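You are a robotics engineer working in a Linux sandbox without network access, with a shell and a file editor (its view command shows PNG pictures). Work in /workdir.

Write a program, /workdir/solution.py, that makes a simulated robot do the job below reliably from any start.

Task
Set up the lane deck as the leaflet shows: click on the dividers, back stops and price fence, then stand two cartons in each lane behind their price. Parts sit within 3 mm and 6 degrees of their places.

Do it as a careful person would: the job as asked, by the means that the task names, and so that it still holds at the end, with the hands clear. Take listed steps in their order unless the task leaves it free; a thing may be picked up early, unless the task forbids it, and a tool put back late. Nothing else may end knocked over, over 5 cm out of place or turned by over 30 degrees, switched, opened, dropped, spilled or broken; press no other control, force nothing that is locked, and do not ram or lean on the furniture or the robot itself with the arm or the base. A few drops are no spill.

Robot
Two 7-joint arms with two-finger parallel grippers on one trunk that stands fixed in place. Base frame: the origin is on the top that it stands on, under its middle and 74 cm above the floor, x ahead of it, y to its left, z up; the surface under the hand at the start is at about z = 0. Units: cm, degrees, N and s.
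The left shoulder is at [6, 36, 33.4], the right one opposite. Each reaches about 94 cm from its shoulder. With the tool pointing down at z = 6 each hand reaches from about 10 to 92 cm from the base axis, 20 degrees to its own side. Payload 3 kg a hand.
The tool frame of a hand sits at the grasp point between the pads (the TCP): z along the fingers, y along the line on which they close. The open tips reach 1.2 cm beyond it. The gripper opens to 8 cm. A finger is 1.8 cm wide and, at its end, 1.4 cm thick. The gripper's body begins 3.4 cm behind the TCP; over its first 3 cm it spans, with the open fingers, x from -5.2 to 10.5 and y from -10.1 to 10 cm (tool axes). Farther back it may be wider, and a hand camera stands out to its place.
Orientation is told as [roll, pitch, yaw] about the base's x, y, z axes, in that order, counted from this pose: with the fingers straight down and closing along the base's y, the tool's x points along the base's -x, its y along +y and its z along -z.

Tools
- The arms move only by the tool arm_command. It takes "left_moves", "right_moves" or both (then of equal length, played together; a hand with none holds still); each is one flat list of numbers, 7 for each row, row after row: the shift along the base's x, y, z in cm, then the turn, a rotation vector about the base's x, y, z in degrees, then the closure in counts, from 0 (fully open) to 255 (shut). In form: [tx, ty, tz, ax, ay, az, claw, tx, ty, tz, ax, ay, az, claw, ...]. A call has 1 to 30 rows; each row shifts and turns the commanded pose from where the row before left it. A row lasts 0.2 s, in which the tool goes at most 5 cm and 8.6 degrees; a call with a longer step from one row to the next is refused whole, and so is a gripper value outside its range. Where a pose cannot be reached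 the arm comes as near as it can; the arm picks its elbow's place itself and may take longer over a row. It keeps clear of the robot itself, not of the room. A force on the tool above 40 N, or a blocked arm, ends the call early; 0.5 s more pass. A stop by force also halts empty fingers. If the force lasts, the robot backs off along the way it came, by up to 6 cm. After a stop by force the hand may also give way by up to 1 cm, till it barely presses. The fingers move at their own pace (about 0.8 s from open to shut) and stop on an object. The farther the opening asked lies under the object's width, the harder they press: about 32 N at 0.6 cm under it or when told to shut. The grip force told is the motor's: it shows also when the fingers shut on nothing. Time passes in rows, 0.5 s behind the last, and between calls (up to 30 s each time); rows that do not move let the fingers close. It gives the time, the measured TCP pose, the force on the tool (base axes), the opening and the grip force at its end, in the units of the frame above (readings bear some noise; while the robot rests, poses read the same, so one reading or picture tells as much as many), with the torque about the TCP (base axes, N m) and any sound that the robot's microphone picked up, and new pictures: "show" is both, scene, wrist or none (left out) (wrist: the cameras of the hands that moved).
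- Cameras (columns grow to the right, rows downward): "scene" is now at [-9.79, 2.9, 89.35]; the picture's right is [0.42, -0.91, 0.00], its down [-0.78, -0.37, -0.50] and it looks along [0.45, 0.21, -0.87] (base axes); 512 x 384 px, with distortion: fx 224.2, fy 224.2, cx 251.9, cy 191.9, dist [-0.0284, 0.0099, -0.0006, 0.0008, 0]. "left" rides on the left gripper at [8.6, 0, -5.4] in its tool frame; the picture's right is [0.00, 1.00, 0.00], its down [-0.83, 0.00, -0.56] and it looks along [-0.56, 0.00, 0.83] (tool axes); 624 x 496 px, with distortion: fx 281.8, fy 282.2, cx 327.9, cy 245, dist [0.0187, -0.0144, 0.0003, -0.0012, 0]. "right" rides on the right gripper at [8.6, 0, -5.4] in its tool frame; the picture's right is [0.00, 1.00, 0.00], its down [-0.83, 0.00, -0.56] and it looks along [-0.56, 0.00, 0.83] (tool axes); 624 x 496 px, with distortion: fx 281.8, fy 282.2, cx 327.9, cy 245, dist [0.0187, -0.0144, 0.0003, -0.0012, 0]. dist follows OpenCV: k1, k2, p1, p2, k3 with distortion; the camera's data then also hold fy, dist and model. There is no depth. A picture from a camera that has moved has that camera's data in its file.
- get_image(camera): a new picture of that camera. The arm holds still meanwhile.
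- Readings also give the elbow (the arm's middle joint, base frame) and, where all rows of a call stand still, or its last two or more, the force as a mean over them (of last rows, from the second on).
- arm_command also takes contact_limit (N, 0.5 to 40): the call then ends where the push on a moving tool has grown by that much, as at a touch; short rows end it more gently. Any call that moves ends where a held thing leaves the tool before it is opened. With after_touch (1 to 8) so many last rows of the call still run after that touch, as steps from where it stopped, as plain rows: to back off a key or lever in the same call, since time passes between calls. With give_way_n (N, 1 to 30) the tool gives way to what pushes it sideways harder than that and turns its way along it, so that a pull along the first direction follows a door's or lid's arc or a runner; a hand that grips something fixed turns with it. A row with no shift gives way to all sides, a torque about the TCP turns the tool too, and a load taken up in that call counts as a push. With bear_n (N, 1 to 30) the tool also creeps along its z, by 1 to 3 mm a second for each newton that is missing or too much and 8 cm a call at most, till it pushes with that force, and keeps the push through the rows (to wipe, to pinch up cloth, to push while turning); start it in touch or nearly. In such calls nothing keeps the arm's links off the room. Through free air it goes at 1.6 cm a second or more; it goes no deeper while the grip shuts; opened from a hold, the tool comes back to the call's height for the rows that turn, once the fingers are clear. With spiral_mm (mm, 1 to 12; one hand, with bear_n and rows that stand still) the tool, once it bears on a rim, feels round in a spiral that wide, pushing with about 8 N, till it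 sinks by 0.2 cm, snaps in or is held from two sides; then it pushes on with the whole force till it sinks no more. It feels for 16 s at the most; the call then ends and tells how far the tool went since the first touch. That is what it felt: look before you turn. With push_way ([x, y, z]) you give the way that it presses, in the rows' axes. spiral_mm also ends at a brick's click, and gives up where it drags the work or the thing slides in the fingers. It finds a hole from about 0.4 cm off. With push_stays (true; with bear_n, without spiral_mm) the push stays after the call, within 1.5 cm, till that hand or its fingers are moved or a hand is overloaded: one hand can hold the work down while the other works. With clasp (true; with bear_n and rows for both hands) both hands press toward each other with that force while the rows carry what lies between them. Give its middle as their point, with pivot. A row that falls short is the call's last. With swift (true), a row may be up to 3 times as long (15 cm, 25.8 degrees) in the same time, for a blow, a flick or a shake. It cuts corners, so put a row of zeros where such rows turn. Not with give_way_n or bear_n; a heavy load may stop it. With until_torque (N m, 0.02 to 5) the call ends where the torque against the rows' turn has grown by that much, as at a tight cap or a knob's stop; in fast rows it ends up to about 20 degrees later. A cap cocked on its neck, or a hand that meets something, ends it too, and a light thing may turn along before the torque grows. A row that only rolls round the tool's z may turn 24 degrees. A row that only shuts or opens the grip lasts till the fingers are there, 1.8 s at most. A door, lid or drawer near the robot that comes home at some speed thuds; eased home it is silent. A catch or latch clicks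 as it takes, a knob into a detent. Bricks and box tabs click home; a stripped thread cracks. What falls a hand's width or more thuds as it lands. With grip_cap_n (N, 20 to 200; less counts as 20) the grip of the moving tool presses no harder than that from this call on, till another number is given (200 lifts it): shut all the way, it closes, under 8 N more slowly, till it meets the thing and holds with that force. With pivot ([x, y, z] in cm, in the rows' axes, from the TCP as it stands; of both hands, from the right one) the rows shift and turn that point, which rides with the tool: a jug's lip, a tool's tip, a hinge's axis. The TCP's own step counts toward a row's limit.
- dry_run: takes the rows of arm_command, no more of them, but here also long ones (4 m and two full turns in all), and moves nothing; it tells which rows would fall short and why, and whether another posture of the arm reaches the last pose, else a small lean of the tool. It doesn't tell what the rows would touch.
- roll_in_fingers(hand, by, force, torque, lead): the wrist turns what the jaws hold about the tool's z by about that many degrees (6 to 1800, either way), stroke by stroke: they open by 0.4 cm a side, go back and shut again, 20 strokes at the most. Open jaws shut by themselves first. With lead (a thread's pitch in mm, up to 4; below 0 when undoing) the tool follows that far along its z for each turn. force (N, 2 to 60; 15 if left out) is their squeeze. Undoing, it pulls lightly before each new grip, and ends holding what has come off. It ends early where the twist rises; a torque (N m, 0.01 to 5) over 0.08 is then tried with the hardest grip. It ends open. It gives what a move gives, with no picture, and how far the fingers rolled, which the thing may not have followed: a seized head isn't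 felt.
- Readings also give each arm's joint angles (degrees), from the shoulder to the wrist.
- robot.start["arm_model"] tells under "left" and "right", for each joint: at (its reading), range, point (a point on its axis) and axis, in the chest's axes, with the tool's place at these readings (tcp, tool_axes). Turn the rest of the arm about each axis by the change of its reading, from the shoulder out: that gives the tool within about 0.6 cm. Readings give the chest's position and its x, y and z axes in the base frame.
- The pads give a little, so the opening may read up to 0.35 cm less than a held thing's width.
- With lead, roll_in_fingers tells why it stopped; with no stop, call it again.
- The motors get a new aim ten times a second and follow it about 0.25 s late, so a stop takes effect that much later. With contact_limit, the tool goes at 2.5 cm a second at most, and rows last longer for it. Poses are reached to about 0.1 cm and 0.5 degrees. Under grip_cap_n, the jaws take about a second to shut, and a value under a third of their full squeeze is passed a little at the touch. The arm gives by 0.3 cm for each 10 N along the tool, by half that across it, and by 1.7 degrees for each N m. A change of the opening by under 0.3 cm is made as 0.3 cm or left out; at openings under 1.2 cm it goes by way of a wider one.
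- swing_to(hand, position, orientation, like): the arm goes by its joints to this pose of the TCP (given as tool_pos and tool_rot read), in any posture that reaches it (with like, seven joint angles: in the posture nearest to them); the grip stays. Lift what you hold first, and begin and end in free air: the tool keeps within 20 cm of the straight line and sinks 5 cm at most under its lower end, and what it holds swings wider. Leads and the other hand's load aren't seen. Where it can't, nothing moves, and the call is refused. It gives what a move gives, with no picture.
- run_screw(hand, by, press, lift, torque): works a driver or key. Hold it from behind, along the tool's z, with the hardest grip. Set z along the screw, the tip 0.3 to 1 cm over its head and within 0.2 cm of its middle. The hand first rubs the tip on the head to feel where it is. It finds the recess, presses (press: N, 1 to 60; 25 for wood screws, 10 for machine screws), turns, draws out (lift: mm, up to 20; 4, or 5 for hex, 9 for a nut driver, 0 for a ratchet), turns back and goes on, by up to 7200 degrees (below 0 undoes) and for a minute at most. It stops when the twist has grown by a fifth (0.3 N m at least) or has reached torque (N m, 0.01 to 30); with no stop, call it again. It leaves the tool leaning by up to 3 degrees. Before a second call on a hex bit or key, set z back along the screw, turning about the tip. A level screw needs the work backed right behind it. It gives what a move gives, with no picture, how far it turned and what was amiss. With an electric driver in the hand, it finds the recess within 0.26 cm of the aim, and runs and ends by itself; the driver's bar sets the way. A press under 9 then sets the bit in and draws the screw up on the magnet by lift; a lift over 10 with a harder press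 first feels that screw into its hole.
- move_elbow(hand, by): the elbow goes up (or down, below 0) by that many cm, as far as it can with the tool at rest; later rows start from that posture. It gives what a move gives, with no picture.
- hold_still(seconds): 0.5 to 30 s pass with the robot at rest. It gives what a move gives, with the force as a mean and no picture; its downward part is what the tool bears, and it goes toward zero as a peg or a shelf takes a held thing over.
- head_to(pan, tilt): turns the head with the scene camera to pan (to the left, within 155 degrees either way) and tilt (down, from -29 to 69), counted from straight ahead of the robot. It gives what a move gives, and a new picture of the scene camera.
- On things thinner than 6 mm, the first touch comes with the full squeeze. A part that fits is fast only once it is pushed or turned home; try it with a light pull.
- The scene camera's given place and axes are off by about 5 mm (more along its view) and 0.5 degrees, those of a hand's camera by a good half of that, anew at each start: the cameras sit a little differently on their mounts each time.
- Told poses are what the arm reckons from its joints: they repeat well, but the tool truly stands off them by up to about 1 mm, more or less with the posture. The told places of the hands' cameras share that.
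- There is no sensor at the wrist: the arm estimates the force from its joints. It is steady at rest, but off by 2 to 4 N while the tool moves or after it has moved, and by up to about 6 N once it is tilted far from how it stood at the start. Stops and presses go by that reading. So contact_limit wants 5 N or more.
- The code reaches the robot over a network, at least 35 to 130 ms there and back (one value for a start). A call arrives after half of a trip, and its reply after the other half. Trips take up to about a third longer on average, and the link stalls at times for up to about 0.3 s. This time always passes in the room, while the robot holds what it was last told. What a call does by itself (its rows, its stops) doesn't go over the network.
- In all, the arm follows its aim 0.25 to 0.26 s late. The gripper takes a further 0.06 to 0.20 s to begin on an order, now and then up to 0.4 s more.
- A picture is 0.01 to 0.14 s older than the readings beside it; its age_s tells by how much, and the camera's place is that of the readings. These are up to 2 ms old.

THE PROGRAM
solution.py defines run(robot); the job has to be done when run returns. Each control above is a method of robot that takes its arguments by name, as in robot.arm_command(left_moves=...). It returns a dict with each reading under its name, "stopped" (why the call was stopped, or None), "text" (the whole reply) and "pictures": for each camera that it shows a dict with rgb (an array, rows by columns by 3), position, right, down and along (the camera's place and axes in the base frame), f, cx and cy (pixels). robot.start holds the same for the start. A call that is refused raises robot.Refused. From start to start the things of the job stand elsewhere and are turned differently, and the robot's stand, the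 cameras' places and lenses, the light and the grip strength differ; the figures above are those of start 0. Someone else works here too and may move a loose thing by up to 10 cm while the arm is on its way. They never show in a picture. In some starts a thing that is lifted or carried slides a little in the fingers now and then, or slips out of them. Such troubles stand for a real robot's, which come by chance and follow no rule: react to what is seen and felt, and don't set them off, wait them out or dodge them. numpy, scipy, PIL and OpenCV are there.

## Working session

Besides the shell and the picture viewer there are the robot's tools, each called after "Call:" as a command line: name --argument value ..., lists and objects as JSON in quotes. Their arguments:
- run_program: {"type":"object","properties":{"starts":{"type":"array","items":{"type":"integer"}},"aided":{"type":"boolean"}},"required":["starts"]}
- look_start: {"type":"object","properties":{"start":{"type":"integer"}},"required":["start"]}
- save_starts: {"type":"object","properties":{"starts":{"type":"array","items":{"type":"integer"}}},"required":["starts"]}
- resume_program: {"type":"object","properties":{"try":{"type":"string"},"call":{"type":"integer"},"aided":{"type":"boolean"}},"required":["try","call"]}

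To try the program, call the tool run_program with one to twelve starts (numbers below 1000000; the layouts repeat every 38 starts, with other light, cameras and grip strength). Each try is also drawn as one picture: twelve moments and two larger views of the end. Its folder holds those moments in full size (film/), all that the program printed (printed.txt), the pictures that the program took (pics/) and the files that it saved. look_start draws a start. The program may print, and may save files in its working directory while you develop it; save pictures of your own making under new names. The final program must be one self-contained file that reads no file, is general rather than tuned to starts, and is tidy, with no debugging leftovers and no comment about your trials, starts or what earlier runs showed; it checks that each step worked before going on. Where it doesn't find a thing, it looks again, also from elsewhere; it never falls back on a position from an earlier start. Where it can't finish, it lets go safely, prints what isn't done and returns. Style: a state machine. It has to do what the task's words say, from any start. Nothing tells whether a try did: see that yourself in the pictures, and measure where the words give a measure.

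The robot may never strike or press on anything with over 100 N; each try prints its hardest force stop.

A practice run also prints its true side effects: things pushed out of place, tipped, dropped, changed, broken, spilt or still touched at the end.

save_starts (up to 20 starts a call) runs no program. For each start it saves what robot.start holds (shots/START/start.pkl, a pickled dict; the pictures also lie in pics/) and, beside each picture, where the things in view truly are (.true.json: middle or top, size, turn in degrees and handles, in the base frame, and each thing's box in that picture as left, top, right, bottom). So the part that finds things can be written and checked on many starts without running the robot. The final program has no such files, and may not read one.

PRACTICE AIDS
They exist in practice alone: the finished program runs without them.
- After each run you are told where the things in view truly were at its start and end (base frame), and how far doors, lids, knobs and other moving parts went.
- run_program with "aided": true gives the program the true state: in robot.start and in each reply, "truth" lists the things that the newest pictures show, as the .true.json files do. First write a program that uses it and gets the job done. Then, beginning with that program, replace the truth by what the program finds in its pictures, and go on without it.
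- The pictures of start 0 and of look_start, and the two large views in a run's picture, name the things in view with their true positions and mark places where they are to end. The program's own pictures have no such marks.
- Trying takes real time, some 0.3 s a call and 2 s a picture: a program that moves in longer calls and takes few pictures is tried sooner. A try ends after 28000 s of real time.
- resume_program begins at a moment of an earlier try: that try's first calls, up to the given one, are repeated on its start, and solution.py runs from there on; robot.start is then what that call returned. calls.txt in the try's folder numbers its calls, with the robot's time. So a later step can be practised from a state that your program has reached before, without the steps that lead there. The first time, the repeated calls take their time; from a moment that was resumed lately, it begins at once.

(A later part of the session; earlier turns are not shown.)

```bash
cd /workdir; ls; ls dev tmp runs | head -100; cat dev/util.py; cat dev/kin0.py
```

```text
dev
pics
runs
shots
solution.py
start0
tmp
dev:
kin0.py
util.py

runs:
002_start1
004_start1
005_start1
006_start1
007_start1

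tmp:
a.py
ba.py
base.py
cal1.pkl
decks.pkl
m.png
m2.png
mont.py
import numpy as np, cv2, pickle, json
from scipy.spatial.transform import Rotation as Rot
np.set_printoptions(suppress=True,linewidth=200,precision=3)
R0=np.diag([-1.,1,-1])
def Rtool(rpy): return Rot.from_euler('xyz',rpy,degrees=True).as_matrix()@R0
def camR(p):
    M=np.array([p['right'],p['down'],p['along']],float).T
    u,_,v=np.linalg.svd(M); return u@v
def proj(p,X,R=None,c=None):
    R=camR(p) if R is None else R; c=np.array(p['position']) if c is None else c
    Y=(np.asarray(X,float)-c)@R; x=Y[...,0]/Y[...,2]; y=Y[...,1]/Y[...,2]
    k1,k2,p1,p2,k3=p['dist']; r2=x*x+y*y; g=1+k1*r2+k2*r2*r2
    return np.stack([p['f']*(x*g+2*p1*x*y+p2*(r2+2*x*x))+p['cx'],p['fy']*(y*g+p1*(r2+2*y*y)+2*p2*x*y)+p['cy']],-1)
def ray(p,uv,R=None):
    R=camR(p) if R is None else R
    K=np.array([[p['f'],0,p['cx']],[0,p['fy'],p['cy']],[0,0,1]])
    n=cv2.undistortPoints(np.asarray(uv,float).reshape(-1,1,2),K,np.array(p['dist'],float)).reshape(-1,2)
    return np.c_[n,np.ones(len(n))]@R.T
def onz(p,uv,z,R=None,c=None):
    d=ray(p,uv,R); c=np.array(p['position']) if c is None else c
    return c+d*((z-c[2])/d[:,2])[:,None]
def ortho(p,O,ex,ey,xr,yr,s,R=None,c=None):
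    a,b=np.meshgrid(np.arange(xr[0],xr[1],1/s),np.arange(yr[0],yr[1],1/s))
    uv=proj(p,np.array(O)+a[...,None]*np.array(ex)+b[...,None]*np.array(ey),R,c).astype(np.float32)
    return cv2.remap(p['rgb'],uv[...,0],uv[...,1],cv2.INTER_CUBIC)[:,:,::-1].copy()
def grid(im,xr,yr,s,step=1):
    for x in np.arange(np.ceil(xr[0]),xr[1],step):
        u=int(round((x-xr[0])*s)); im[::4,u]=(0,255,255) if x else (0,0,255); cv2.putText(im,'%g'%x,(u+1,10),0,.35,(255,0,255))
    for y in np.arange(np.ceil(yr[0]),yr[1],step):
        v=int(round((y-yr[0])*s)); im[v,::4]=(0,255,255) if y else (0,0,255); cv2.putText(im,'%g'%y,(0,v-1),0,.35,(255,0,255))
    return im
def L(f): return pickle.load(open(f,'rb'))
class Chain:
    def __init__(s,model,start):
        C=np.array(start['chest axes']).T; c=np.array(start['chest position'])
        s.q0=np.array(model['at']); s.lim=np.array(model['range'])
        s.p=np.array(model['point'])@C.T+c; s.a=np.array(model['axis'])@C.T; s.a/=np.linalg.norm(s.a,axis=1)[:,None]
        s.T0=np.eye(4); s.T0[:3,:3]=C@np.array(model['tool_axes']).T; s.T0[:3,3]=C@model['tcp']+c
        s.K=np.array([np.cross(np.eye(3),a) for a in s.a])
    def fk(s,q):
        q=np.atleast_2d(q); t=np.radians(q-s.q0); n=len(q); M=np.tile(np.eye(4),(n,1,1)); out=[]
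        for j in range(7):
            E=np.tile(np.eye(4),(n,1,1)); R=np.eye(3)+np.sin(t[:,j,None,None])*s.K[j]+(1-np.cos(t[:,j,None,None]))*(s.K[j]@s.K[j])
            E[:,:3,:3]=R; E[:,:3,3]=s.p[j]-R@s.p[j]; M=M@E; out.append(M)
        F=np.stack(out,1); return F,M@s.T0
    def ik(s,T,q,it=60):
        q=np.array(q,float)
        for _ in range(it):
            F,M=s.fk(q); a=np.einsum('njab,jb->nja',F[...,:3,:3],s.a); p=np.einsum('njab,jb->nja',F[...,:3,:3],s.p)+F[...,:3,3]
            J=np.concatenate([np.cross(a,M[:,None,:3,3]-p),20*a],2).transpose(0,2,1)
            e=np.c_[T[:3,3]-M[:,:3,3],20*Rot.from_matrix(T[:3,:3]@M[:,:3,:3].transpose(0,2,1)).as_rotvec()]
            dq=np.degrees(J.transpose(0,2,1)@np.linalg.solve(J@J.transpose(0,2,1)+1*np.eye(6),e[...,None]))[...,0]
            q=np.clip(q+dq/np.maximum(1,abs(dq).max(1)/20)[:,None],s.lim[:,0]+4,s.lim[:,1]-4)
        return q[np.linalg.norm(e,axis=1)<.05]
def pose(p,rpy):
    T=np.eye(4); T[:3,:3]=Rtool(rpy); T[:3,3]=p; return T
```

```bash
cd /workdir; cat tmp/base.py; cat tmp/ba.py; cat tmp/mont.py; cat solution.py
```

```text
import numpy as np, cv2, pickle, math
from scipy.spatial.transform import Rotation as Rot
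R0=np.diag([-1.,1,-1])
def Rtool(rpy): return Rot.from_euler('xyz',rpy,degrees=True).as_matrix()@R0
class Bot:
    def __init__(s,robot):
        s.r=robot; s.last=robot.start; s.claw={'left':0,'right':0}; s.n=0
    def pose(s,h): return np.array(s.last[h+'_tool_pos'],float), Rtool(s.last[h+'_tool_rot'])
    def go(s,h,p,rpy,claw=None,step=4.0,**kw):
        p0,Ra=s.pose(h); Rb=Rtool(rpy)
        if claw is not None: s.claw[h]=claw
        rv=Rot.from_matrix(Rb@Ra.T).as_rotvec(degrees=True); d=np.array(p,float)-p0
        n=max(1,math.ceil(np.linalg.norm(d)/step),math.ceil(np.linalg.norm(rv)/8))
        row=[*map(float,d/n),*map(float,rv/n),s.claw[h]]
        while n>0:
            k=min(n,30); n-=k
            s.last=s.r.arm_command(**{h+'_moves':row*k},**kw)
            if s.last['stopped']: print('STOP',s.last['stopped']); break
        return s.last
    def snap(s,h,name):
        r=s.r.get_image(camera=h); p=r['pictures'][h]
        pickle.dump({'pic':p,'r':{k:v for k,v in s.last.items() if k!='pictures'},'truth':r.get('truth')},open(name+'.pkl','wb'))
        cv2.imwrite(name+'.png',p['rgb'][:,:,::-1]); return p
    def look(s,h,target,dist,pitch,yaw=0,name=None):
        # camera at 'dist' from target
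        R=Rtool([0,pitch,yaw]); al=R@np.array([-.56,0,.83]); al/=np.linalg.norm(al)
        c=np.array(target)-al*dist; p=c-R@np.array([8.6,0,-5.4])
        s.go(h,p,[0,pitch,yaw]); print(name,np.round(p,1),s.last[h+'_tool_pos'],s.last[h+'_tool_rot'],s.last[h+'_joint angles'])
        if name: return s.snap(h,name)
import sys; sys.path.insert(0,'dev')
from util import *
from scipy.optimize import least_squares
import glob
fs=sorted(glob.glob('runs/005_start1/deck_?.pkl'))+sorted(glob.glob('runs/004_start1/deck_?.pkl'))+['runs/004_start1/fence_a.pkl','runs/004_start1/cart_a.pkl','runs/004_start1/cart_b.pkl']
P=[L(f)['pic'] for f in fs]
S=[(25.4,14.5),(25.3,-11.9)]+[(x,y) for x in (28.1,38.35) for y in (17,9.1,1.3,-6.55,-14.4)]+[(34.2,14.2),(34.2,11.8),(35,6.4),(35,4),(35.8,-1.4),(35.8,-3.85),(34.55,-9.3),(34.55,-11.7)]
S=np.array(S); z0=1.2
a=np.linspace(0,2*np.pi,16,endpoint=False)
def shape(r=.3,h1=.42,h2=.72,r2=.13): return np.vstack([np.c_[rr*np.cos(a),rr*np.sin(a),0*a+h] for rr,h in ((r,0),(r,h1),(r2,h2))])
def cam(p,d): R=camR(p); return R@Rot.from_rotvec(d[3:],degrees=True).as_matrix(), p['position']+R@d[:3]
def find(p,d,X,rad,sh):
    R,c=cam(p,d); im=p['rgb'].astype(np.float32); s=im[...,2]-im[...,0]
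    uv=proj(p,X+sh,R,c); m=proj(p,X+[0,0,.3],R,c); 
    w=int(np.abs(uv-m).max()+4); u,v=np.round(m).astype(int)
    if min(u,v)<w+rad+1 or u>623-w-rad or v>495-w-rad: return None
    T=np.zeros(((2*w+1)*4,)*2,np.uint8); cv2.fillConvexPoly(T,cv2.convexHull(np.round(((uv-[u-w,v-w]+.5)*4-.5)*16).astype(np.int32)),255,shift=4)
    T=cv2.GaussianBlur(cv2.resize(T,None,fx=.25,fy=.25,interpolation=cv2.INTER_AREA).astype(np.float32),(0,0),1)
    C=cv2.matchTemplate(-s[v-w-rad:v+w+rad+1,u-w-rad:u+w+rad+1],T,cv2.TM_CCOEFF_NORMED)
    j,i=np.unravel_index(C.argmax(),C.shape)
    if C.max()<.7 or min(i,j)==0 or max(i,j)==2*rad: return None
    f=lambda a,b,c:.5*(a-c)/(a-2*b+c)
    return m+[i-rad+f(*C[j,i-1:i+2]),j-rad+f(*C[j-1:j+2,i])],C.max()
d=np.zeros(6)
def solve(sh,rads):
  global d,S,z0
  for rad in rads:
    O=[(k,i,*o) for k,p in enumerate(P) for i in range(20) for o in [find(p,d,np.r_[S[i],z0],rad,sh)] if o]
    K=np.array([o[0] for o in O]); I=np.array([o[1] for o in O]); U=np.array([o[2] for o in O])
    def res(x):
        X=np.c_[x[7:47].reshape(20,2),np.full(20,x[6]+.3)]; e=x[47:].reshape(-1,6)
        return np.r_[np.concatenate([(proj(P[k],X[I[K==k]],*cam(P[k],x[:6]+e[k]))-U[K==k]).ravel() for k in range(len(P))]),(e*.25/[.03,.03,.03,.05,.05,.05]).ravel()]
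    r=least_squares(res,np.r_[d,z0,S.ravel(),np.zeros(6*len(P))],loss='soft_l1',f_scale=.4); x=r.x; d=x[:6]; z0=x[6]; S=x[7:47].reshape(20,2)
    print(len(O),np.mean([o[3] for o in O]),d,z0,np.std(r.fun[:2*len(O)]),np.median(abs(r.fun[:2*len(O)])))
  return x
x=solve(shape(),(9,5,3))
print(x[47:].reshape(-1,6))
c=S[2:12].mean(0); v=S[2]+S[7]-S[6]-S[11]; t=np.arctan2(-v[0],v[1]); print(c,np.degrees(t))
print((S-c)@np.array([[np.cos(t),-np.sin(t)],[np.sin(t),np.cos(t)]]))
pickle.dump((d,z0,c,t,fs,x[47:].reshape(-1,6)),open('tmp/cal1.pkl','wb'))
xr,yr=(-20,20),(-10,12); s=44
ex=np.array([np.sin(t),-np.cos(t),0]); ey=np.array([-np.cos(t),-np.sin(t),0])
ims=[ortho(P[k],np.r_[c,z0],ex,ey,xr,yr,s,*cam(P[k],d+x[47:].reshape(-1,6)[k])) for k in (1,8)]
cv2.imwrite('tmp/m.png',np.vstack([grid(i,xr,yr,s) for i in ims]))
import cv2,numpy as np,sys
def mont(files,out,cols,scale=1,crop=None):
    ims=[]
    for f in files:
        im=cv2.imread(f)
        if crop: im=im[crop[1]:crop[3],crop[0]:crop[2]]
        im=cv2.resize(im,None,fx=scale,fy=scale,interpolation=cv2.INTER_CUBIC if scale>1 else cv2.INTER_AREA)
        cv2.putText(im,f[-34:],(3,12),0,0.4,(0,0,255),1)
        ims.append(im)
    h=max(i.shape[0] for i in ims);w=max(i.shape[1] for i in ims)
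    ims=[cv2.copyMakeBorder(i,0,h-i.shape[0],0,w-i.shape[1],0) for i in ims]
    while len(ims)%cols: ims.append(np.zeros_like(ims[0]))
    cv2.imwrite(out,np.vstack([np.hstack(ims[i:i+cols]) for i in range(0,len(ims),cols)]))
if __name__=='__main__':
    mont(sys.argv[4:],sys.argv[1],int(sys.argv[2]),float(sys.argv[3]))
import numpy as np, cv2, pickle, math
from scipy.spatial.transform import Rotation as Rot
R0=np.diag([-1.,1,-1])
def Rtool(rpy): return Rot.from_euler('xyz',rpy,degrees=True).as_matrix()@R0
class Bot:
    def __init__(s,robot):
        s.r=robot; s.last=robot.start; s.claw={'left':0,'right':0}; s.n=0
    def pose(s,h): return np.array(s.last[h+'_tool_pos'],float), Rtool(s.last[h+'_tool_rot'])
    def go(s,h,p,rpy,claw=None,step=4.0,**kw):
        p0,Ra=s.pose(h); Rb=Rtool(rpy)
        if claw is not None: s.claw[h]=claw
        rv=Rot.from_matrix(Rb@Ra.T).as_rotvec(degrees=True); d=np.array(p,float)-p0
        n=max(1,math.ceil(np.linalg.norm(d)/step),math.ceil(np.linalg.norm(rv)/8))
        row=[*map(float,d/n),*map(float,rv/n),s.claw[h]]
        while n>0:
            k=min(n,30); n-=k
            s.last=s.r.arm_command(**{h+'_moves':row*k},**kw)
            if s.last['stopped']: print('STOP',s.last['stopped']); break
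        return s.last
    def snap(s,h,name):
        r=s.r.get_image(camera=h); p=r['pictures'][h]
        pickle.dump({'pic':p,'r':{k:v for k,v in s.last.items() if k!='pictures'},'truth':r.get('truth')},open(name+'.pkl','wb'))
        cv2.imwrite(name+'.png',p['rgb'][:,:,::-1]); return p
    def look(s,h,target,dist,pitch,yaw=0,name=None):
        # camera at 'dist' from target
        R=Rtool([0,pitch,yaw]); al=R@np.array([-.56,0,.83]); al/=np.linalg.norm(al)
        c=np.array(target)-al*dist; p=c-R@np.array([8.6,0,-5.4])
        s.go(h,p,[0,pitch,yaw]); print(name,np.round(p,1),s.last[h+'_tool_pos'],s.last[h+'_tool_rot'],s.last[h+'_joint angles'])
        if name: return s.snap(h,name)
class Chain:
    def __init__(s,model,start):
        C=np.array(start['chest axes']).T; c=np.array(start['chest position'])
        s.q0=np.array(model['at']); s.lim=np.array(model['range'])
        s.p=np.array(model['point'])@C.T+c; s.a=np.array(model['axis'])@C.T; s.a/=np.linalg.norm(s.a,axis=1)[:,None]
        s.T0=np.eye(4); s.T0[:3,:3]=C@np.array(model['tool_axes']).T; s.T0[:3,3]=C@model['tcp']+c
        s.K=np.array([np.cross(np.eye(3),a) for a in s.a])
    def fk(s,q):
        q=np.atleast_2d(q); t=np.radians(q-s.q0); n=len(q); M=np.tile(np.eye(4),(n,1,1)); out=[]
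        for j in range(7):
            E=np.tile(np.eye(4),(n,1,1)); R=np.eye(3)+np.sin(t[:,j,None,None])*s.K[j]+(1-np.cos(t[:,j,None,None]))*(s.K[j]@s.K[j])
            E[:,:3,:3]=R; E[:,:3,3]=s.p[j]-R@s.p[j]; M=M@E; out.append(M)
        F=np.stack(out,1); return F,M@s.T0
    def ik(s,T,q,it=60):
        q=np.array(q,float)
        for _ in range(it):
            F,M=s.fk(q); a=np.einsum('njab,jb->nja',F[...,:3,:3],s.a); p=np.einsum('njab,jb->nja',F[...,:3,:3],s.p)+F[...,:3,3]
            J=np.concatenate([np.cross(a,M[:,None,:3,3]-p),20*a],2).transpose(0,2,1)
            e=np.c_[T[:3,3]-M[:,:3,3],20*Rot.from_matrix(T[:3,:3]@M[:,:3,:3].transpose(0,2,1)).as_rotvec()]
            dq=np.degrees(J.transpose(0,2,1)@np.linalg.solve(J@J.transpose(0,2,1)+1*np.eye(6),e[...,None]))[...,0]
            q=np.clip(q+dq/np.maximum(1,abs(dq).max(1)/20)[:,None],s.lim[:,0]+4,s.lim[:,1]-4)
        return q[np.linalg.norm(e,axis=1)<.05]
def pose(p,rpy):
    T=np.eye(4); T[:3,:3]=Rtool(rpy); T[:3,3]=p; return T
def run(robot):
    np.set_printoptions(suppress=True,linewidth=200,precision=1)
    b=Bot(robot); rng=np.random.default_rng(0)
    ch={h:Chain(robot.start['arm_model'][h],robot.start) for h in ('left','right')}
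    b.go('right',[40,-50,35],[0,0,0])
    def swing(h,p,rpy,score):
        c=ch[h]; Q=c.ik(pose(p,rpy),rng.uniform(c.lim[:,0],c.lim[:,1],(100,7)))
        if not len(Q): print('no ik',p); return
        m=np.minimum(Q-c.lim[:,0],c.lim[:,1]-Q).min(1); q=Q[np.argmax(score(Q,m))]
        t0=b.last['time']
        try: b.last=robot.swing_to(hand=h,position=list(map(float,p)),orientation=list(map(float,rpy)),like=q.tolist())
        except robot.Refused as e: print('refused',p,rpy,q,e); return
        r=b.last; qq=np.array(r[h+'_joint angles'])
        print(p,rpy,len(Q),'want',q,'got',qq,r[h+'_tool_pos'],r[h+'_tool_rot'],'fk err',ch[h].fk(qq)[1][0,:3,3]-r[h+'_tool_pos'],'dt %.1f'%(r['time']-t0),r['stopped'])
    near=lambda Q,m: np.minimum(m,25)-.1*abs(Q-b.last['left_joint angles']).max(1)
    swing('left',[40,20,20],[0,0,0],near)
    swing('left',[40,20,20],[0,0,0],lambda Q,m: -abs(Q[:,2]-40)-abs(Q[:,0]))
    swing('left',[40,20,20],[0,0,0],lambda Q,m: -abs(Q[:,2]+40)-abs(Q[:,0]-60))
    swing('left',[38,20,20],[0,0,0],near)
    swing('left',[30,36,14],[0,0,0],near)
    swing('left',[25,38,14],[0,0,0],near)
    print(robot.dry_run(left_moves=[0,0,-10,0,0,0,0])['text'])
    swing('left',[22,42,14],[0,0,0],near)
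    print(robot.dry_run(left_moves=[0,0,-10,0,0,0,0])['text'])
    print(robot.dry_run(left_moves=[0,0,-10,0,0,0,0,0,0,5,0,0,0,0,8,-10,0,0,0,0,0,4,-25,0,0,0,0,0,0,0,-4,0,0,0,0])['text'])
    swing('left',[22,42,14],[0,20,0],near)
    print(robot.dry_run(left_moves=[0,0,-10,0,0,0,0])['text'])
    swing('left',[22,42,14],[0,0,180],near)
    print(robot.dry_run(left_moves=[0,0,-10,0,0,0,0])['text'])
    swing('left',[35,10,14],[0,0,180],near)
    swing('left',[35,10,14],[0,0,0],near)
    swing('left',[16,-24,18],[0,0,0],near)
    print(robot.dry_run(left_moves=[0,0,-10,0,0,0,0])['text'])
    swing('left',[35,10,24],[0,0,0],near)
    print(b.last['text'])
```

View /workdir/start0/pics/000_scene.png

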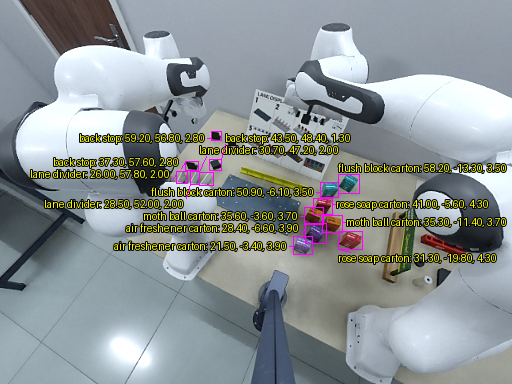

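```bash
cd /workdir; ls runs/004_start1 runs/005_start1 runs/006_start1 | head -150; python3 tmp/mont.py tmp/m.png 2 1 runs/004_start1/{cart_a,div_a,stop_a,fence_a}.png
```

```text
runs/004_start1:
calls.txt
cart_a.pkl
cart_a.png
cart_b.pkl
cart_b.png
deck_a.pkl
deck_a.png
deck_b.pkl
deck_b.png
deck_c.pkl
deck_c.png
deck_d.pkl
deck_d.png
div_a.pkl
div_a.png
div_b.pkl
div_b.png
div_c.pkl
div_c.png
div_d.pkl
div_d.png
fence_a.pkl
fence_a.png
film
film.png
leaf_a.pkl
leaf_a.png
leaf_b.pkl
leaf_b.png
leaf_c.pkl
leaf_c.png
leaf_d.pkl
leaf_d.png
leaf_e.pkl
leaf_e.png
pics
printed.txt
solution.py
stop_a.pkl
stop_a.png
stop_b.pkl
stop_b.png
stop_c.pkl
stop_c.png

runs/005_start1:
calls.txt
deck_0.pkl
deck_0.png
deck_1.pkl
deck_1.png
deck_2.pkl
deck_2.png
deck_3.pkl
deck_3.png
deck_4.pkl
deck_4.png
deck_5.pkl
deck_5.png
deck_6.pkl
deck_6.png
deck_7.pkl
deck_7.png
film
film.png
hand_a.pkl
hand_a.png
hand_a_r.pkl
hand_b.pkl
hand_b.png
hand_b_r.pkl
hand_c.pkl
hand_c.png
hand_c_r.pkl
hand_d.pkl
hand_d.png
hand_d_r.pkl
hand_e.pkl
hand_e.png
hand_e_r.pkl
leaf_a.pkl
leaf_a.png
leaf_b.pkl
leaf_b.png
leaf_c.pkl
leaf_c.png
open160.pkl
open160.png
open80.pkl
open80.png
pics
printed.txt
shut.pkl
shut.png
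solution.py

runs/006_start1:
calls.txt
deck_0.pkl
deck_0.png
deck_1.pkl
deck_1.png
deck_2.pkl
deck_2.png
deck_3.pkl
deck_3.png
deck_4.pkl
deck_4.png
deck_5.pkl
deck_5.png
div_done.pkl
div_done.png
div_down.pkl
div_down.png
div_held.pkl
div_held.png
div_hover.pkl
div_hover.png
div_pre.pkl
div_pre.png
div_s1.pkl
div_s1.png
div_s1_r.pkl
div_s2.pkl
div_s2.png
div_s2_r.pkl
div_s3.pkl
div_s3.png
div_s3_r.pkl
fence_0.pkl
fence_0.png
fence_1.pkl
fence_1.png
fence_2.pkl
fence_2.png
fence_3.pkl
fence_3.png
fence_4.pkl
fence_4.png
film
film.png
pics
printed.txt
solution.py
stop_done.pkl
stop_done.png
stop_down.pkl
stop_down.png
stop_held.pkl
```

View /workdir/tmp/m.png

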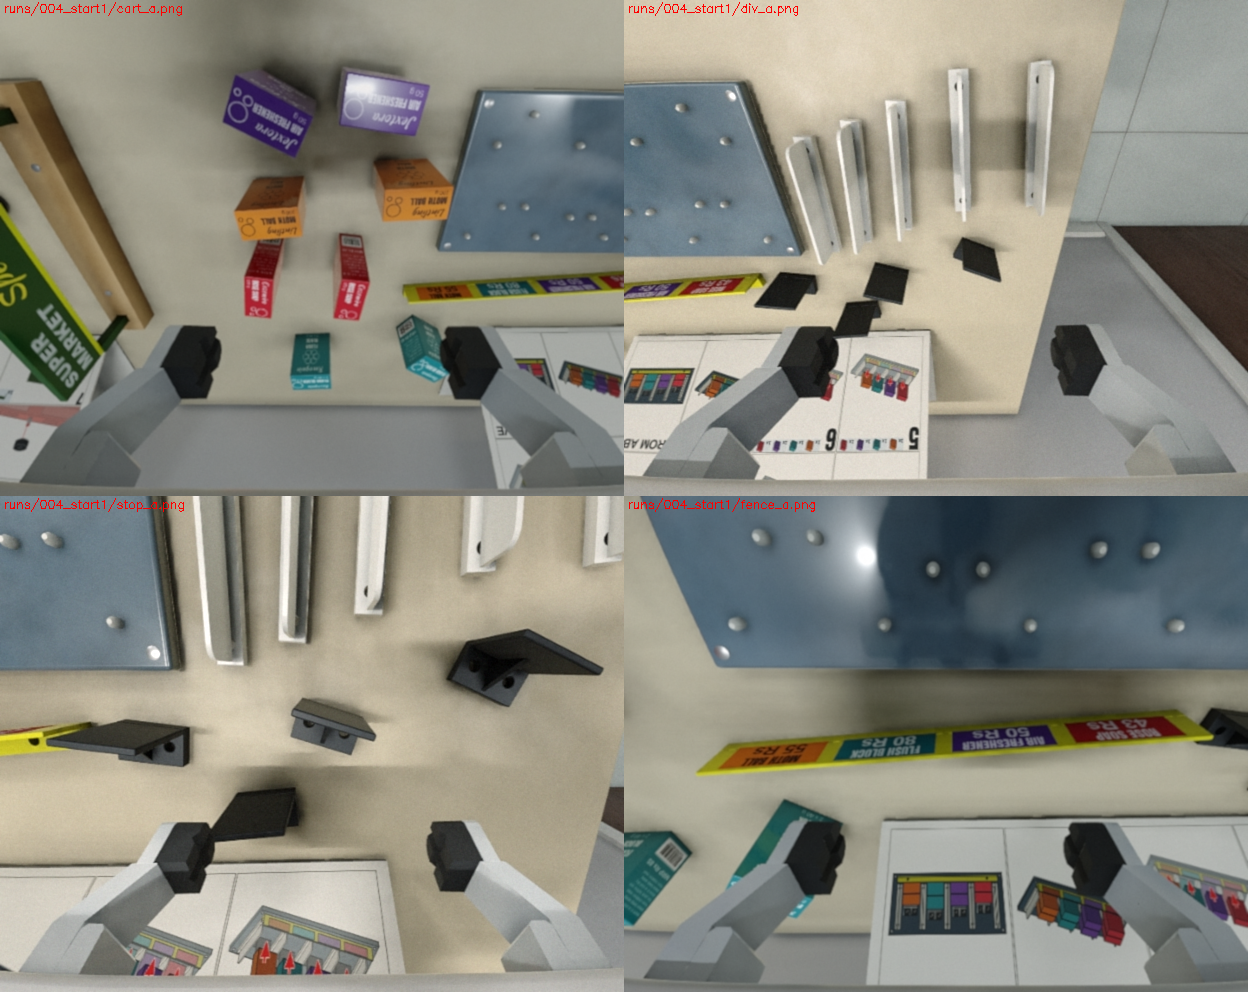

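```bash
cd /workdir; python3 tmp/mont.py tmp/m2.png 3 0.8 runs/006_start1/{div_pre,div_held,div_hover,stop_held,stop_down,fence_0}.png; python3 -c "
import pickle,pprint
s=pickle.load(open('shots/1/start.pkl','rb'))
pprint.pprint(s['arm_model'],width=200,compact=True)
print([k for k in s])
import json
print(open('shots/1/pics/000_scene.true.json').read()[:1500])
"
```

```text
{'left': {'at': [1.74, 0.34, -0.73, 125.6, 0.0, 54.07, 1.02],
          'axis': [[0.0, 0.0, -1.0], [0.0304, 0.9995, 0.0], [-0.0059, 0.0002, -1.0], [0.0178, 0.9998, 0.0001], [-0.8095, 0.0143, 0.5869], [0.0178, 0.9998, 0.0001], [0.0003, -0.0001, 1.0]],
          'point': [[6.0, 36.0, 0.0], [6.0, 36.0, 0.0], [6.19, 35.99, 31.6], [14.43, 35.85, 31.55], [50.36, 35.21, 15.7], [50.36, 35.21, 15.7], [59.16, 35.06, 4.99]],
          'range': [[-164.0, 164.0], [-99.0, 99.0], [-164.0, 164.0], [6.0, 174.0], [-164.0, 164.0], [-33.0, 179.0], [-209.0, 119.0]],
          'slides': [False, False, False, False, False, False, False],
          'tcp': [59.15, 35.06, -5.01],
          'tool_axes': [[-1.0, 0.0001, 0.0003], [0.0001, 1.0, 0.0001], [-0.0003, 0.0001, -1.0]]},
 'right': {'at': [29.07, 1.67, 2.63, 120.25, -0.1, 58.09, 31.75],
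           'axis': [[0.0, 0.0, 1.0], [-0.4859, 0.874, 0.0], [0.0255, 0.0142, 0.9996], [-0.5255, 0.8508, 0.0013], [0.7218, 0.4467, -0.5287], [-0.5263, 0.8503, -0.0001], [-0.0001, -0.0002, -1.0]],
           'point': [[6.0, -36.0, 0.0], [6.0, -36.0, 0.0], [6.8, -35.55, 31.59], [13.82, -31.22, 31.35], [45.25, -11.78, 18.05], [45.25, -11.78, 18.05], [52.73, -7.15, 7.35]],
           'range': [[-164.0, 164.0], [-99.0, 99.0], [-164.0, 164.0], [6.0, 174.0], [-164.0, 164.0], [-33.0, 179.0], [-209.0, 119.0]],
           'slides': [False, False, False, False, False, False, False],
           'tcp': [52.73, -7.16, -2.65],
           'tool_axes': [[-1.0, 0.0, 0.0001], [0.0, 1.0, -0.0002], [-0.0001, -0.0002, -1.0]]}}
['stopped', 'text', 'time', 'left_tool_pos', 'left_tool_rot', 'left_ft_force', 'left_ft_torque', 'left_gripper_width', 'left_grip_force', 'left_joint angles', 'left_elbow', 'right_tool_pos', 'right_tool_rot', 'right_ft_force', 'right_ft_torque', 'right_gripper_width', 'right_grip_force', 'right_joint angles', 'right_elbow', 'chest position', 'chest axes', 'head pan, tilt', 'pictures', 'arm_model']
{"time_s": 0.0, "things": [{"name": "rose soap carton", "centre": [42.0, -27.7, 4.3], "size": [5.5, 2.8, 8.5], "yaw": -7.0, "tilt": 0, "foot_top_z": [0.0, 8.5], "box": [326, 176, 339, 195]}, {"name": "rose soap carton", "centre": [41.7, -37.0, 4.3], "size": [5.5, 2.8, 8.5], "yaw": -8.0, "tilt": 0, "foot_top_z": [0.0, 8.5], "box": [345, 179, 360, 199]}, {"name": "air freshener carton", "centre": [24.4, -26.4, 3.9], "size": [5.5, 3.2, 7.8], "yaw": -98.0, "tilt": 0, "foot_top_z": [0.0, 7.8], "box": [319, 213, 338, 228]}, {"name": "air freshener carton", "centre": [25.3, -34.3, 3.9], "size": [5.5, 3.2, 7.8], "yaw": -117.0, "tilt": 0, "foot_top_z": [0.0, 7.8], "box": [337, 213, 357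, 230]}, {"name": "flush block carton", "centre": [56.1, -16.4, 3.5], "size": [5.5, 3.6, 7.0], "yaw": -126.0, "tilt": 0, "foot_top_z": [0.0, 7.0], "box": [303, 150, 318, 169]}, {"name": "flush block carton", "centre": [59.3, -32.3, 3.5], "size": [5.5, 3.6, 7.0], "yaw": -86.0, "tilt": 0, "foot_top_z": [0.0, 7.0], "box": [333, 152, 350, 166]}, {"name": "moth ball carton", "centre": [31.8, -22.7, 3.7], "size": [5.5, 3.0, 7.4], "yaw": -87.0, "tilt": 0, "foot_top_z": [0.0, 7.4], "box": [313, 197, 329, 210]}, {"name": "moth ball carton", "centre": [33.8, -35.2, 3.7], "size": [5.5, 3.0, 7.4], "yaw": -85.0, "tilt": 0, "foot_top_z": [0.0, 7.4], "box": [339, 198, 358, 211]}, {"name": "lane divider", "centre": [28.8, 43.3, 2.0], "size": [1.6, 12.4, 4.0], "yaw": -83.0, "tilt": 0, "foot_top_z": [0.0, 4.0], "box": [18
```

View /workdir/tmp/m2.png

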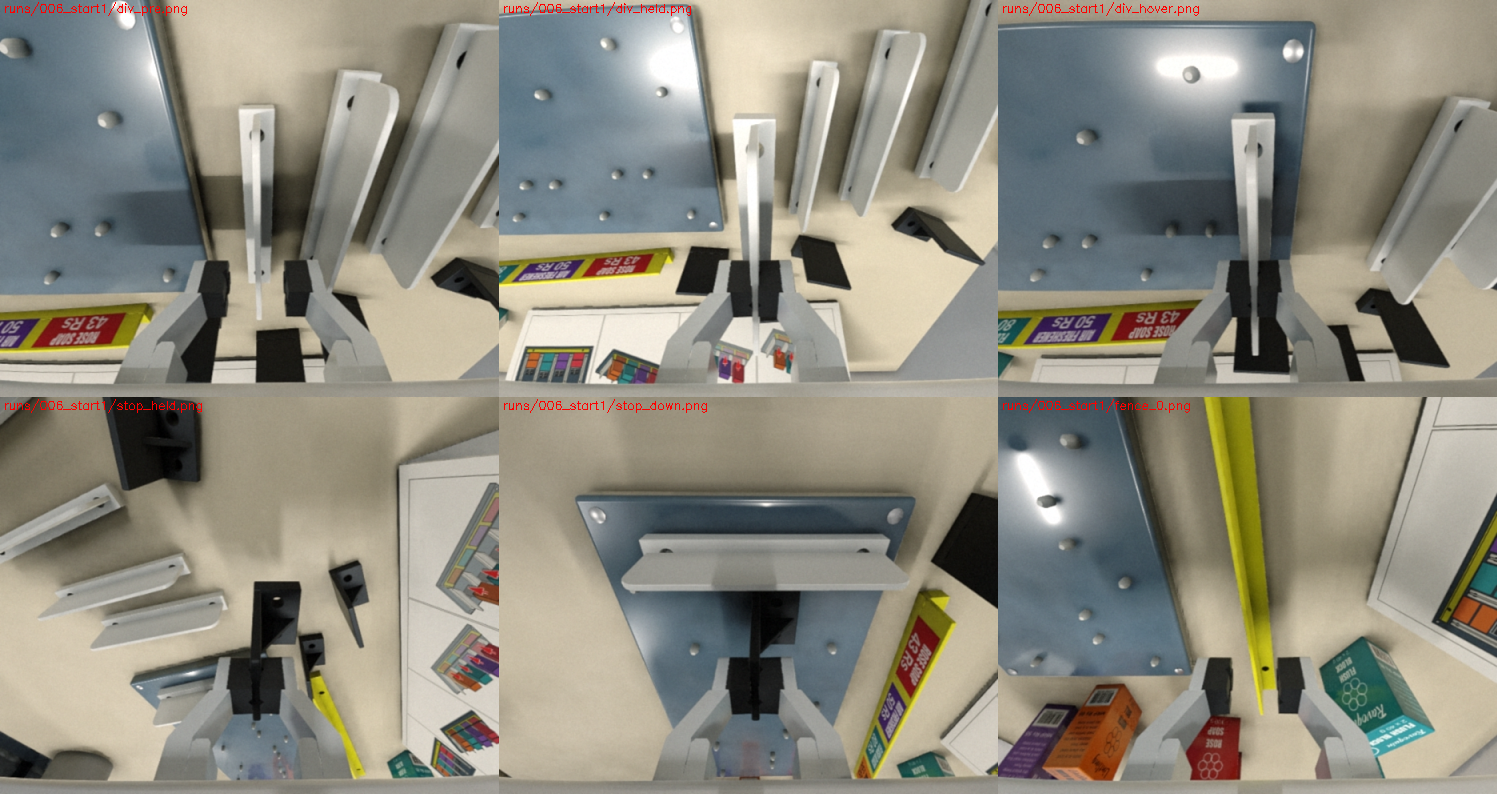

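```bash
cd /workdir; python3 tmp/mont.py tmp/m.png 5 0.5 $(for i in 2 3 4 5 6 7 8 9 10 11 12 13 14 15 16 17 18 19 20 21; do echo shots/$i/pics/000_left.png; done); python3 -c "
import pickle,numpy as np
np.set_printoptions(suppress=True,linewidth=200,precision=1)
d=pickle.load(open('tmp/decks.pkl','rb'))
for k in range(38):
    s=pickle.load(open('shots/%d/start.pkl'%k,'rb'))
    print(k,np.array(d[k]),np.array(s['left_tool_pos']),np.array(s['right_tool_pos']),s['head pan, tilt'],np.array(s['chest position']), np.array(s['pictures']['scene']['position']))
"
```

```text
0 [32.5 20.5  0. ] [39.1 54.5 31.4] [54.9 11.1 34.8] [25.1, 59.9] [ 0.   0.  33.4] [-9.8  2.9 89.3]
1 [32.5  0.5  0. ] [59.1 35.1 28.4] [52.7 -7.2 30.7] [10.9, 63.6] [ 0.   0.  33.4] [-9.7  1.2 88.9]
2 [32.5 -4.5  0. ] [56.1 36.9 26.5] [ 65.  -19.1  32.1] [-1.4, 63.0] [ 0.   0.  33.4] [-9.5 -0.1 89. ]
3 [31.5 -4.   0. ] [61.8 32.2 31.2] [ 50.4 -15.6  32.5] [-8.1, 62.0] [-0.   0.  33.4] [-9.5 -0.9 89.1]
4 [33.5 -4.  -1. ] [50.2 24.4 32.4] [ 51.8 -20.   34.6] [-5.5, 64.2] [ 0.  -0.  33.4] [-9.7 -0.6 88.9]
5 [32.5 21.5  0. ] [41.4 43.  35. ] [63.2  4.5 25.6] [24.1, 62.0] [-0.  -0.  33.4] [-10.    2.7  89.1]
6 [32.5 12.   0. ] [45.5 47.4 26.1] [48.5  0.8 30.2] [15.5, 62.1] [-0.  -0.  33.4] [-9.7  1.8 89.1]
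7 [32.5 -3.5  0. ] [60.6 34.3 28.4] [ 53.9 -15.6  25.9] [-3.9, 63.2] [ 0.   0.  33.4] [-9.6 -0.4 89. ]
8 [32.5 32.5  0. ] [34.4 50.8 30.6] [55.6  6.1 34.3] [26.6, 59.5] [-0.   0.  33.4] [-9.8  3.1 89.4]
9 [32. 32.  0.] [39.7 57.5 25.5] [55.4  8.  31.3] [25.9, 61.1] [-0.   0.  33.4] [-10.    2.9  89.2]
10 [34.  6.  0.] [40.  43.9 28.3] [57.6  0.1 25.9] [0.7, 61.9] [ 0.  -0.  33.4] [-9.4  0.1 89.1]
11 [31.5 21.   0. ] [40.4 53.6 29.3] [60.   5.9 25.8] [25.8, 60.9] [-0.   0.  33.4] [-9.9  2.9 89.2]
12 [32. 22.  0.] [37.9 55.5 27.6] [52.   1.1 30.4] [25.3, 62.3] [-0.  -0.  33.4] [-10.1   2.8  89.1]
13 [32.5 20.5  0. ] [40.6 47.8 28.4] [52.1 10.3 34. ] [25.8, 62.2] [ 0.  -0.  33.4] [-10.1   2.9  89.1]
14 [33.  1.  0.] [52.9 41.4 26.2] [ 54.5 -14.6  31.6] [2.3, 62.6] [-0.  -0.  33.4] [-9.5  0.2 89. ]
15 [32.  0.  0.] [54.1 39.8 29.4] [ 61.2 -10.   29.7] [1.9, 60.7] [ 0.   0.  33.4] [-9.2  0.2 89.3]
16 [33. 21.  0.] [46.2 48.8 32.5] [57.2  7.7 31.2] [22.6, 60.6] [ 0.   0.  33.4] [-9.8  2.6 89.3]
17 [32.5  0.5  0. ] [49.1 26.4 26.5] [ 57.9 -18.1  32.7] [-1.7, 61.4] [-0.  -0.  33.4] [-9.3 -0.2 89.2]
18 [26.  15.5  0. ] [34.2 51.6 24.8] [60.4  1.9 25.9] [13.9, 65.2] [-0.  -0.  33.4] [-10.    1.5  88.8]
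19 [33.5 11.   1. ] [43.6 51.1 24.1] [61.5 -0.3 33.8] [16.4, 62.3] [-0.  -0.  33.4] [-9.7  1.9 89.1]
20 [34.5  0.5  0. ] [48.8 27.8 27.8] [ 65.  -16.5  33.4] [-5.6, 59.8] [-0.   0.  33.4] [-9.2 -0.7 89.4]
21 [28.5  6.   0. ] [53.4 44.9 34.4] [62.7 -6.4 27.4] [13.1, 65.6] [ 0.  -0.  33.4] [-10.    1.4  88.7]
22 [32.5 12.   1. ] [50.4 46.8 33.3] [63.8  4.  25.6] [13.7, 64.7] [-0.   0.  33.4] [-9.9  1.5 88.8]
23 [33.  10.5  0. ] [48.5 47.  35.1] [48.2  5.2 24.6] [17.7, 63.3] [ 0.  -0.  33.4] [-9.9  1.9 89. ]
24 [28.5 -5.   0. ] [56.6 29.4 34.9] [ 63.6 -23.3  33.2] [-6.9, 65.2] [ 0.  -0.  33.4] [-9.8 -0.7 88.8]
25 [32.5  1.   0. ] [50.1 24.8 25.2] [ 56.1 -20.1  33.9] [0.5, 62.2] [ 0.   0.  33.4] [-9.4  0.1 89.1]
26 [33. 11.  1.] [42.6 50.8 27.6] [57.3 -0.8 29.9] [15.7, 61.6] [-0.  -0.  33.4] [-9.6  1.8 89.2]
27 [33. 21.  0.] [39.6 51.8 34.1] [58.5  4.8 25.5] [20.4, 62.9] [-0.   0.  33.4] [-9.9  2.2 89. ]
28 [33.  6.  0.] [45.4 36.1 32.8] [55.  -3.4 26.9] [6.0, 60.8] [ 0.  -0.  33.4] [-9.3  0.7 89.3]
29 [32.5 11.5  0. ] [42.5 41.8 24.5] [66.7 -2.1 33.2] [10.6, 63.5] [ 0.  -0.  33.4] [-9.7  1.2 88.9]
30 [33.5 11.5  0. ] [34.5 43.  31.6] [52.8  0.4 34.2] [17.6, 64.8] [-0.  -0.  33.4] [-10.1   1.9  88.8]
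31 [32.5  6.   0. ] [52.4 42.  28.7] [66.4 -1.6 28.2] [8.4, 63.7] [ 0.  -0.  33.4] [-9.7  0.9 88.9]
32 [33. -4.  0.] [47.  23.5 33.3] [ 54.  -25.1  26.1] [0.6, 62.4] [ 0.   0.  33.4] [-9.5  0.1 89.1]
33 [31.5 11.5  0. ] [44.1 50.6 32.7] [48.   7.5 27.2] [8.3, 63.5] [-0.   0.  33.4] [-9.7  0.9 88.9]
34 [31.5  1.5  0. ] [46.  35.4 29.5] [55.5 -6.8 33.9] [1.9, 62.2] [-0.  -0.  33.4] [-9.4  0.2 89.1]
35 [33.5 20.5  1. ] [44.7 50.1 33.9] [60.8  6.5 25. ] [28.2, 62.0] [ 0.  -0.  33.4] [-10.2   3.1  89.1]
36 [33.  11.5  0. ] [37.8 48.4 24.4] [51.9  5.8 27.1] [12.2, 63.5] [-0.  -0.  33.4] [-9.7  1.4 88.9]
37 [31.5  1.   0. ] [48.3 28.3 26.6] [ 66.9 -15.1  30. ] [3.6, 61.5] [-0.   0.  33.4] [-9.4  0.4 89.2]
```

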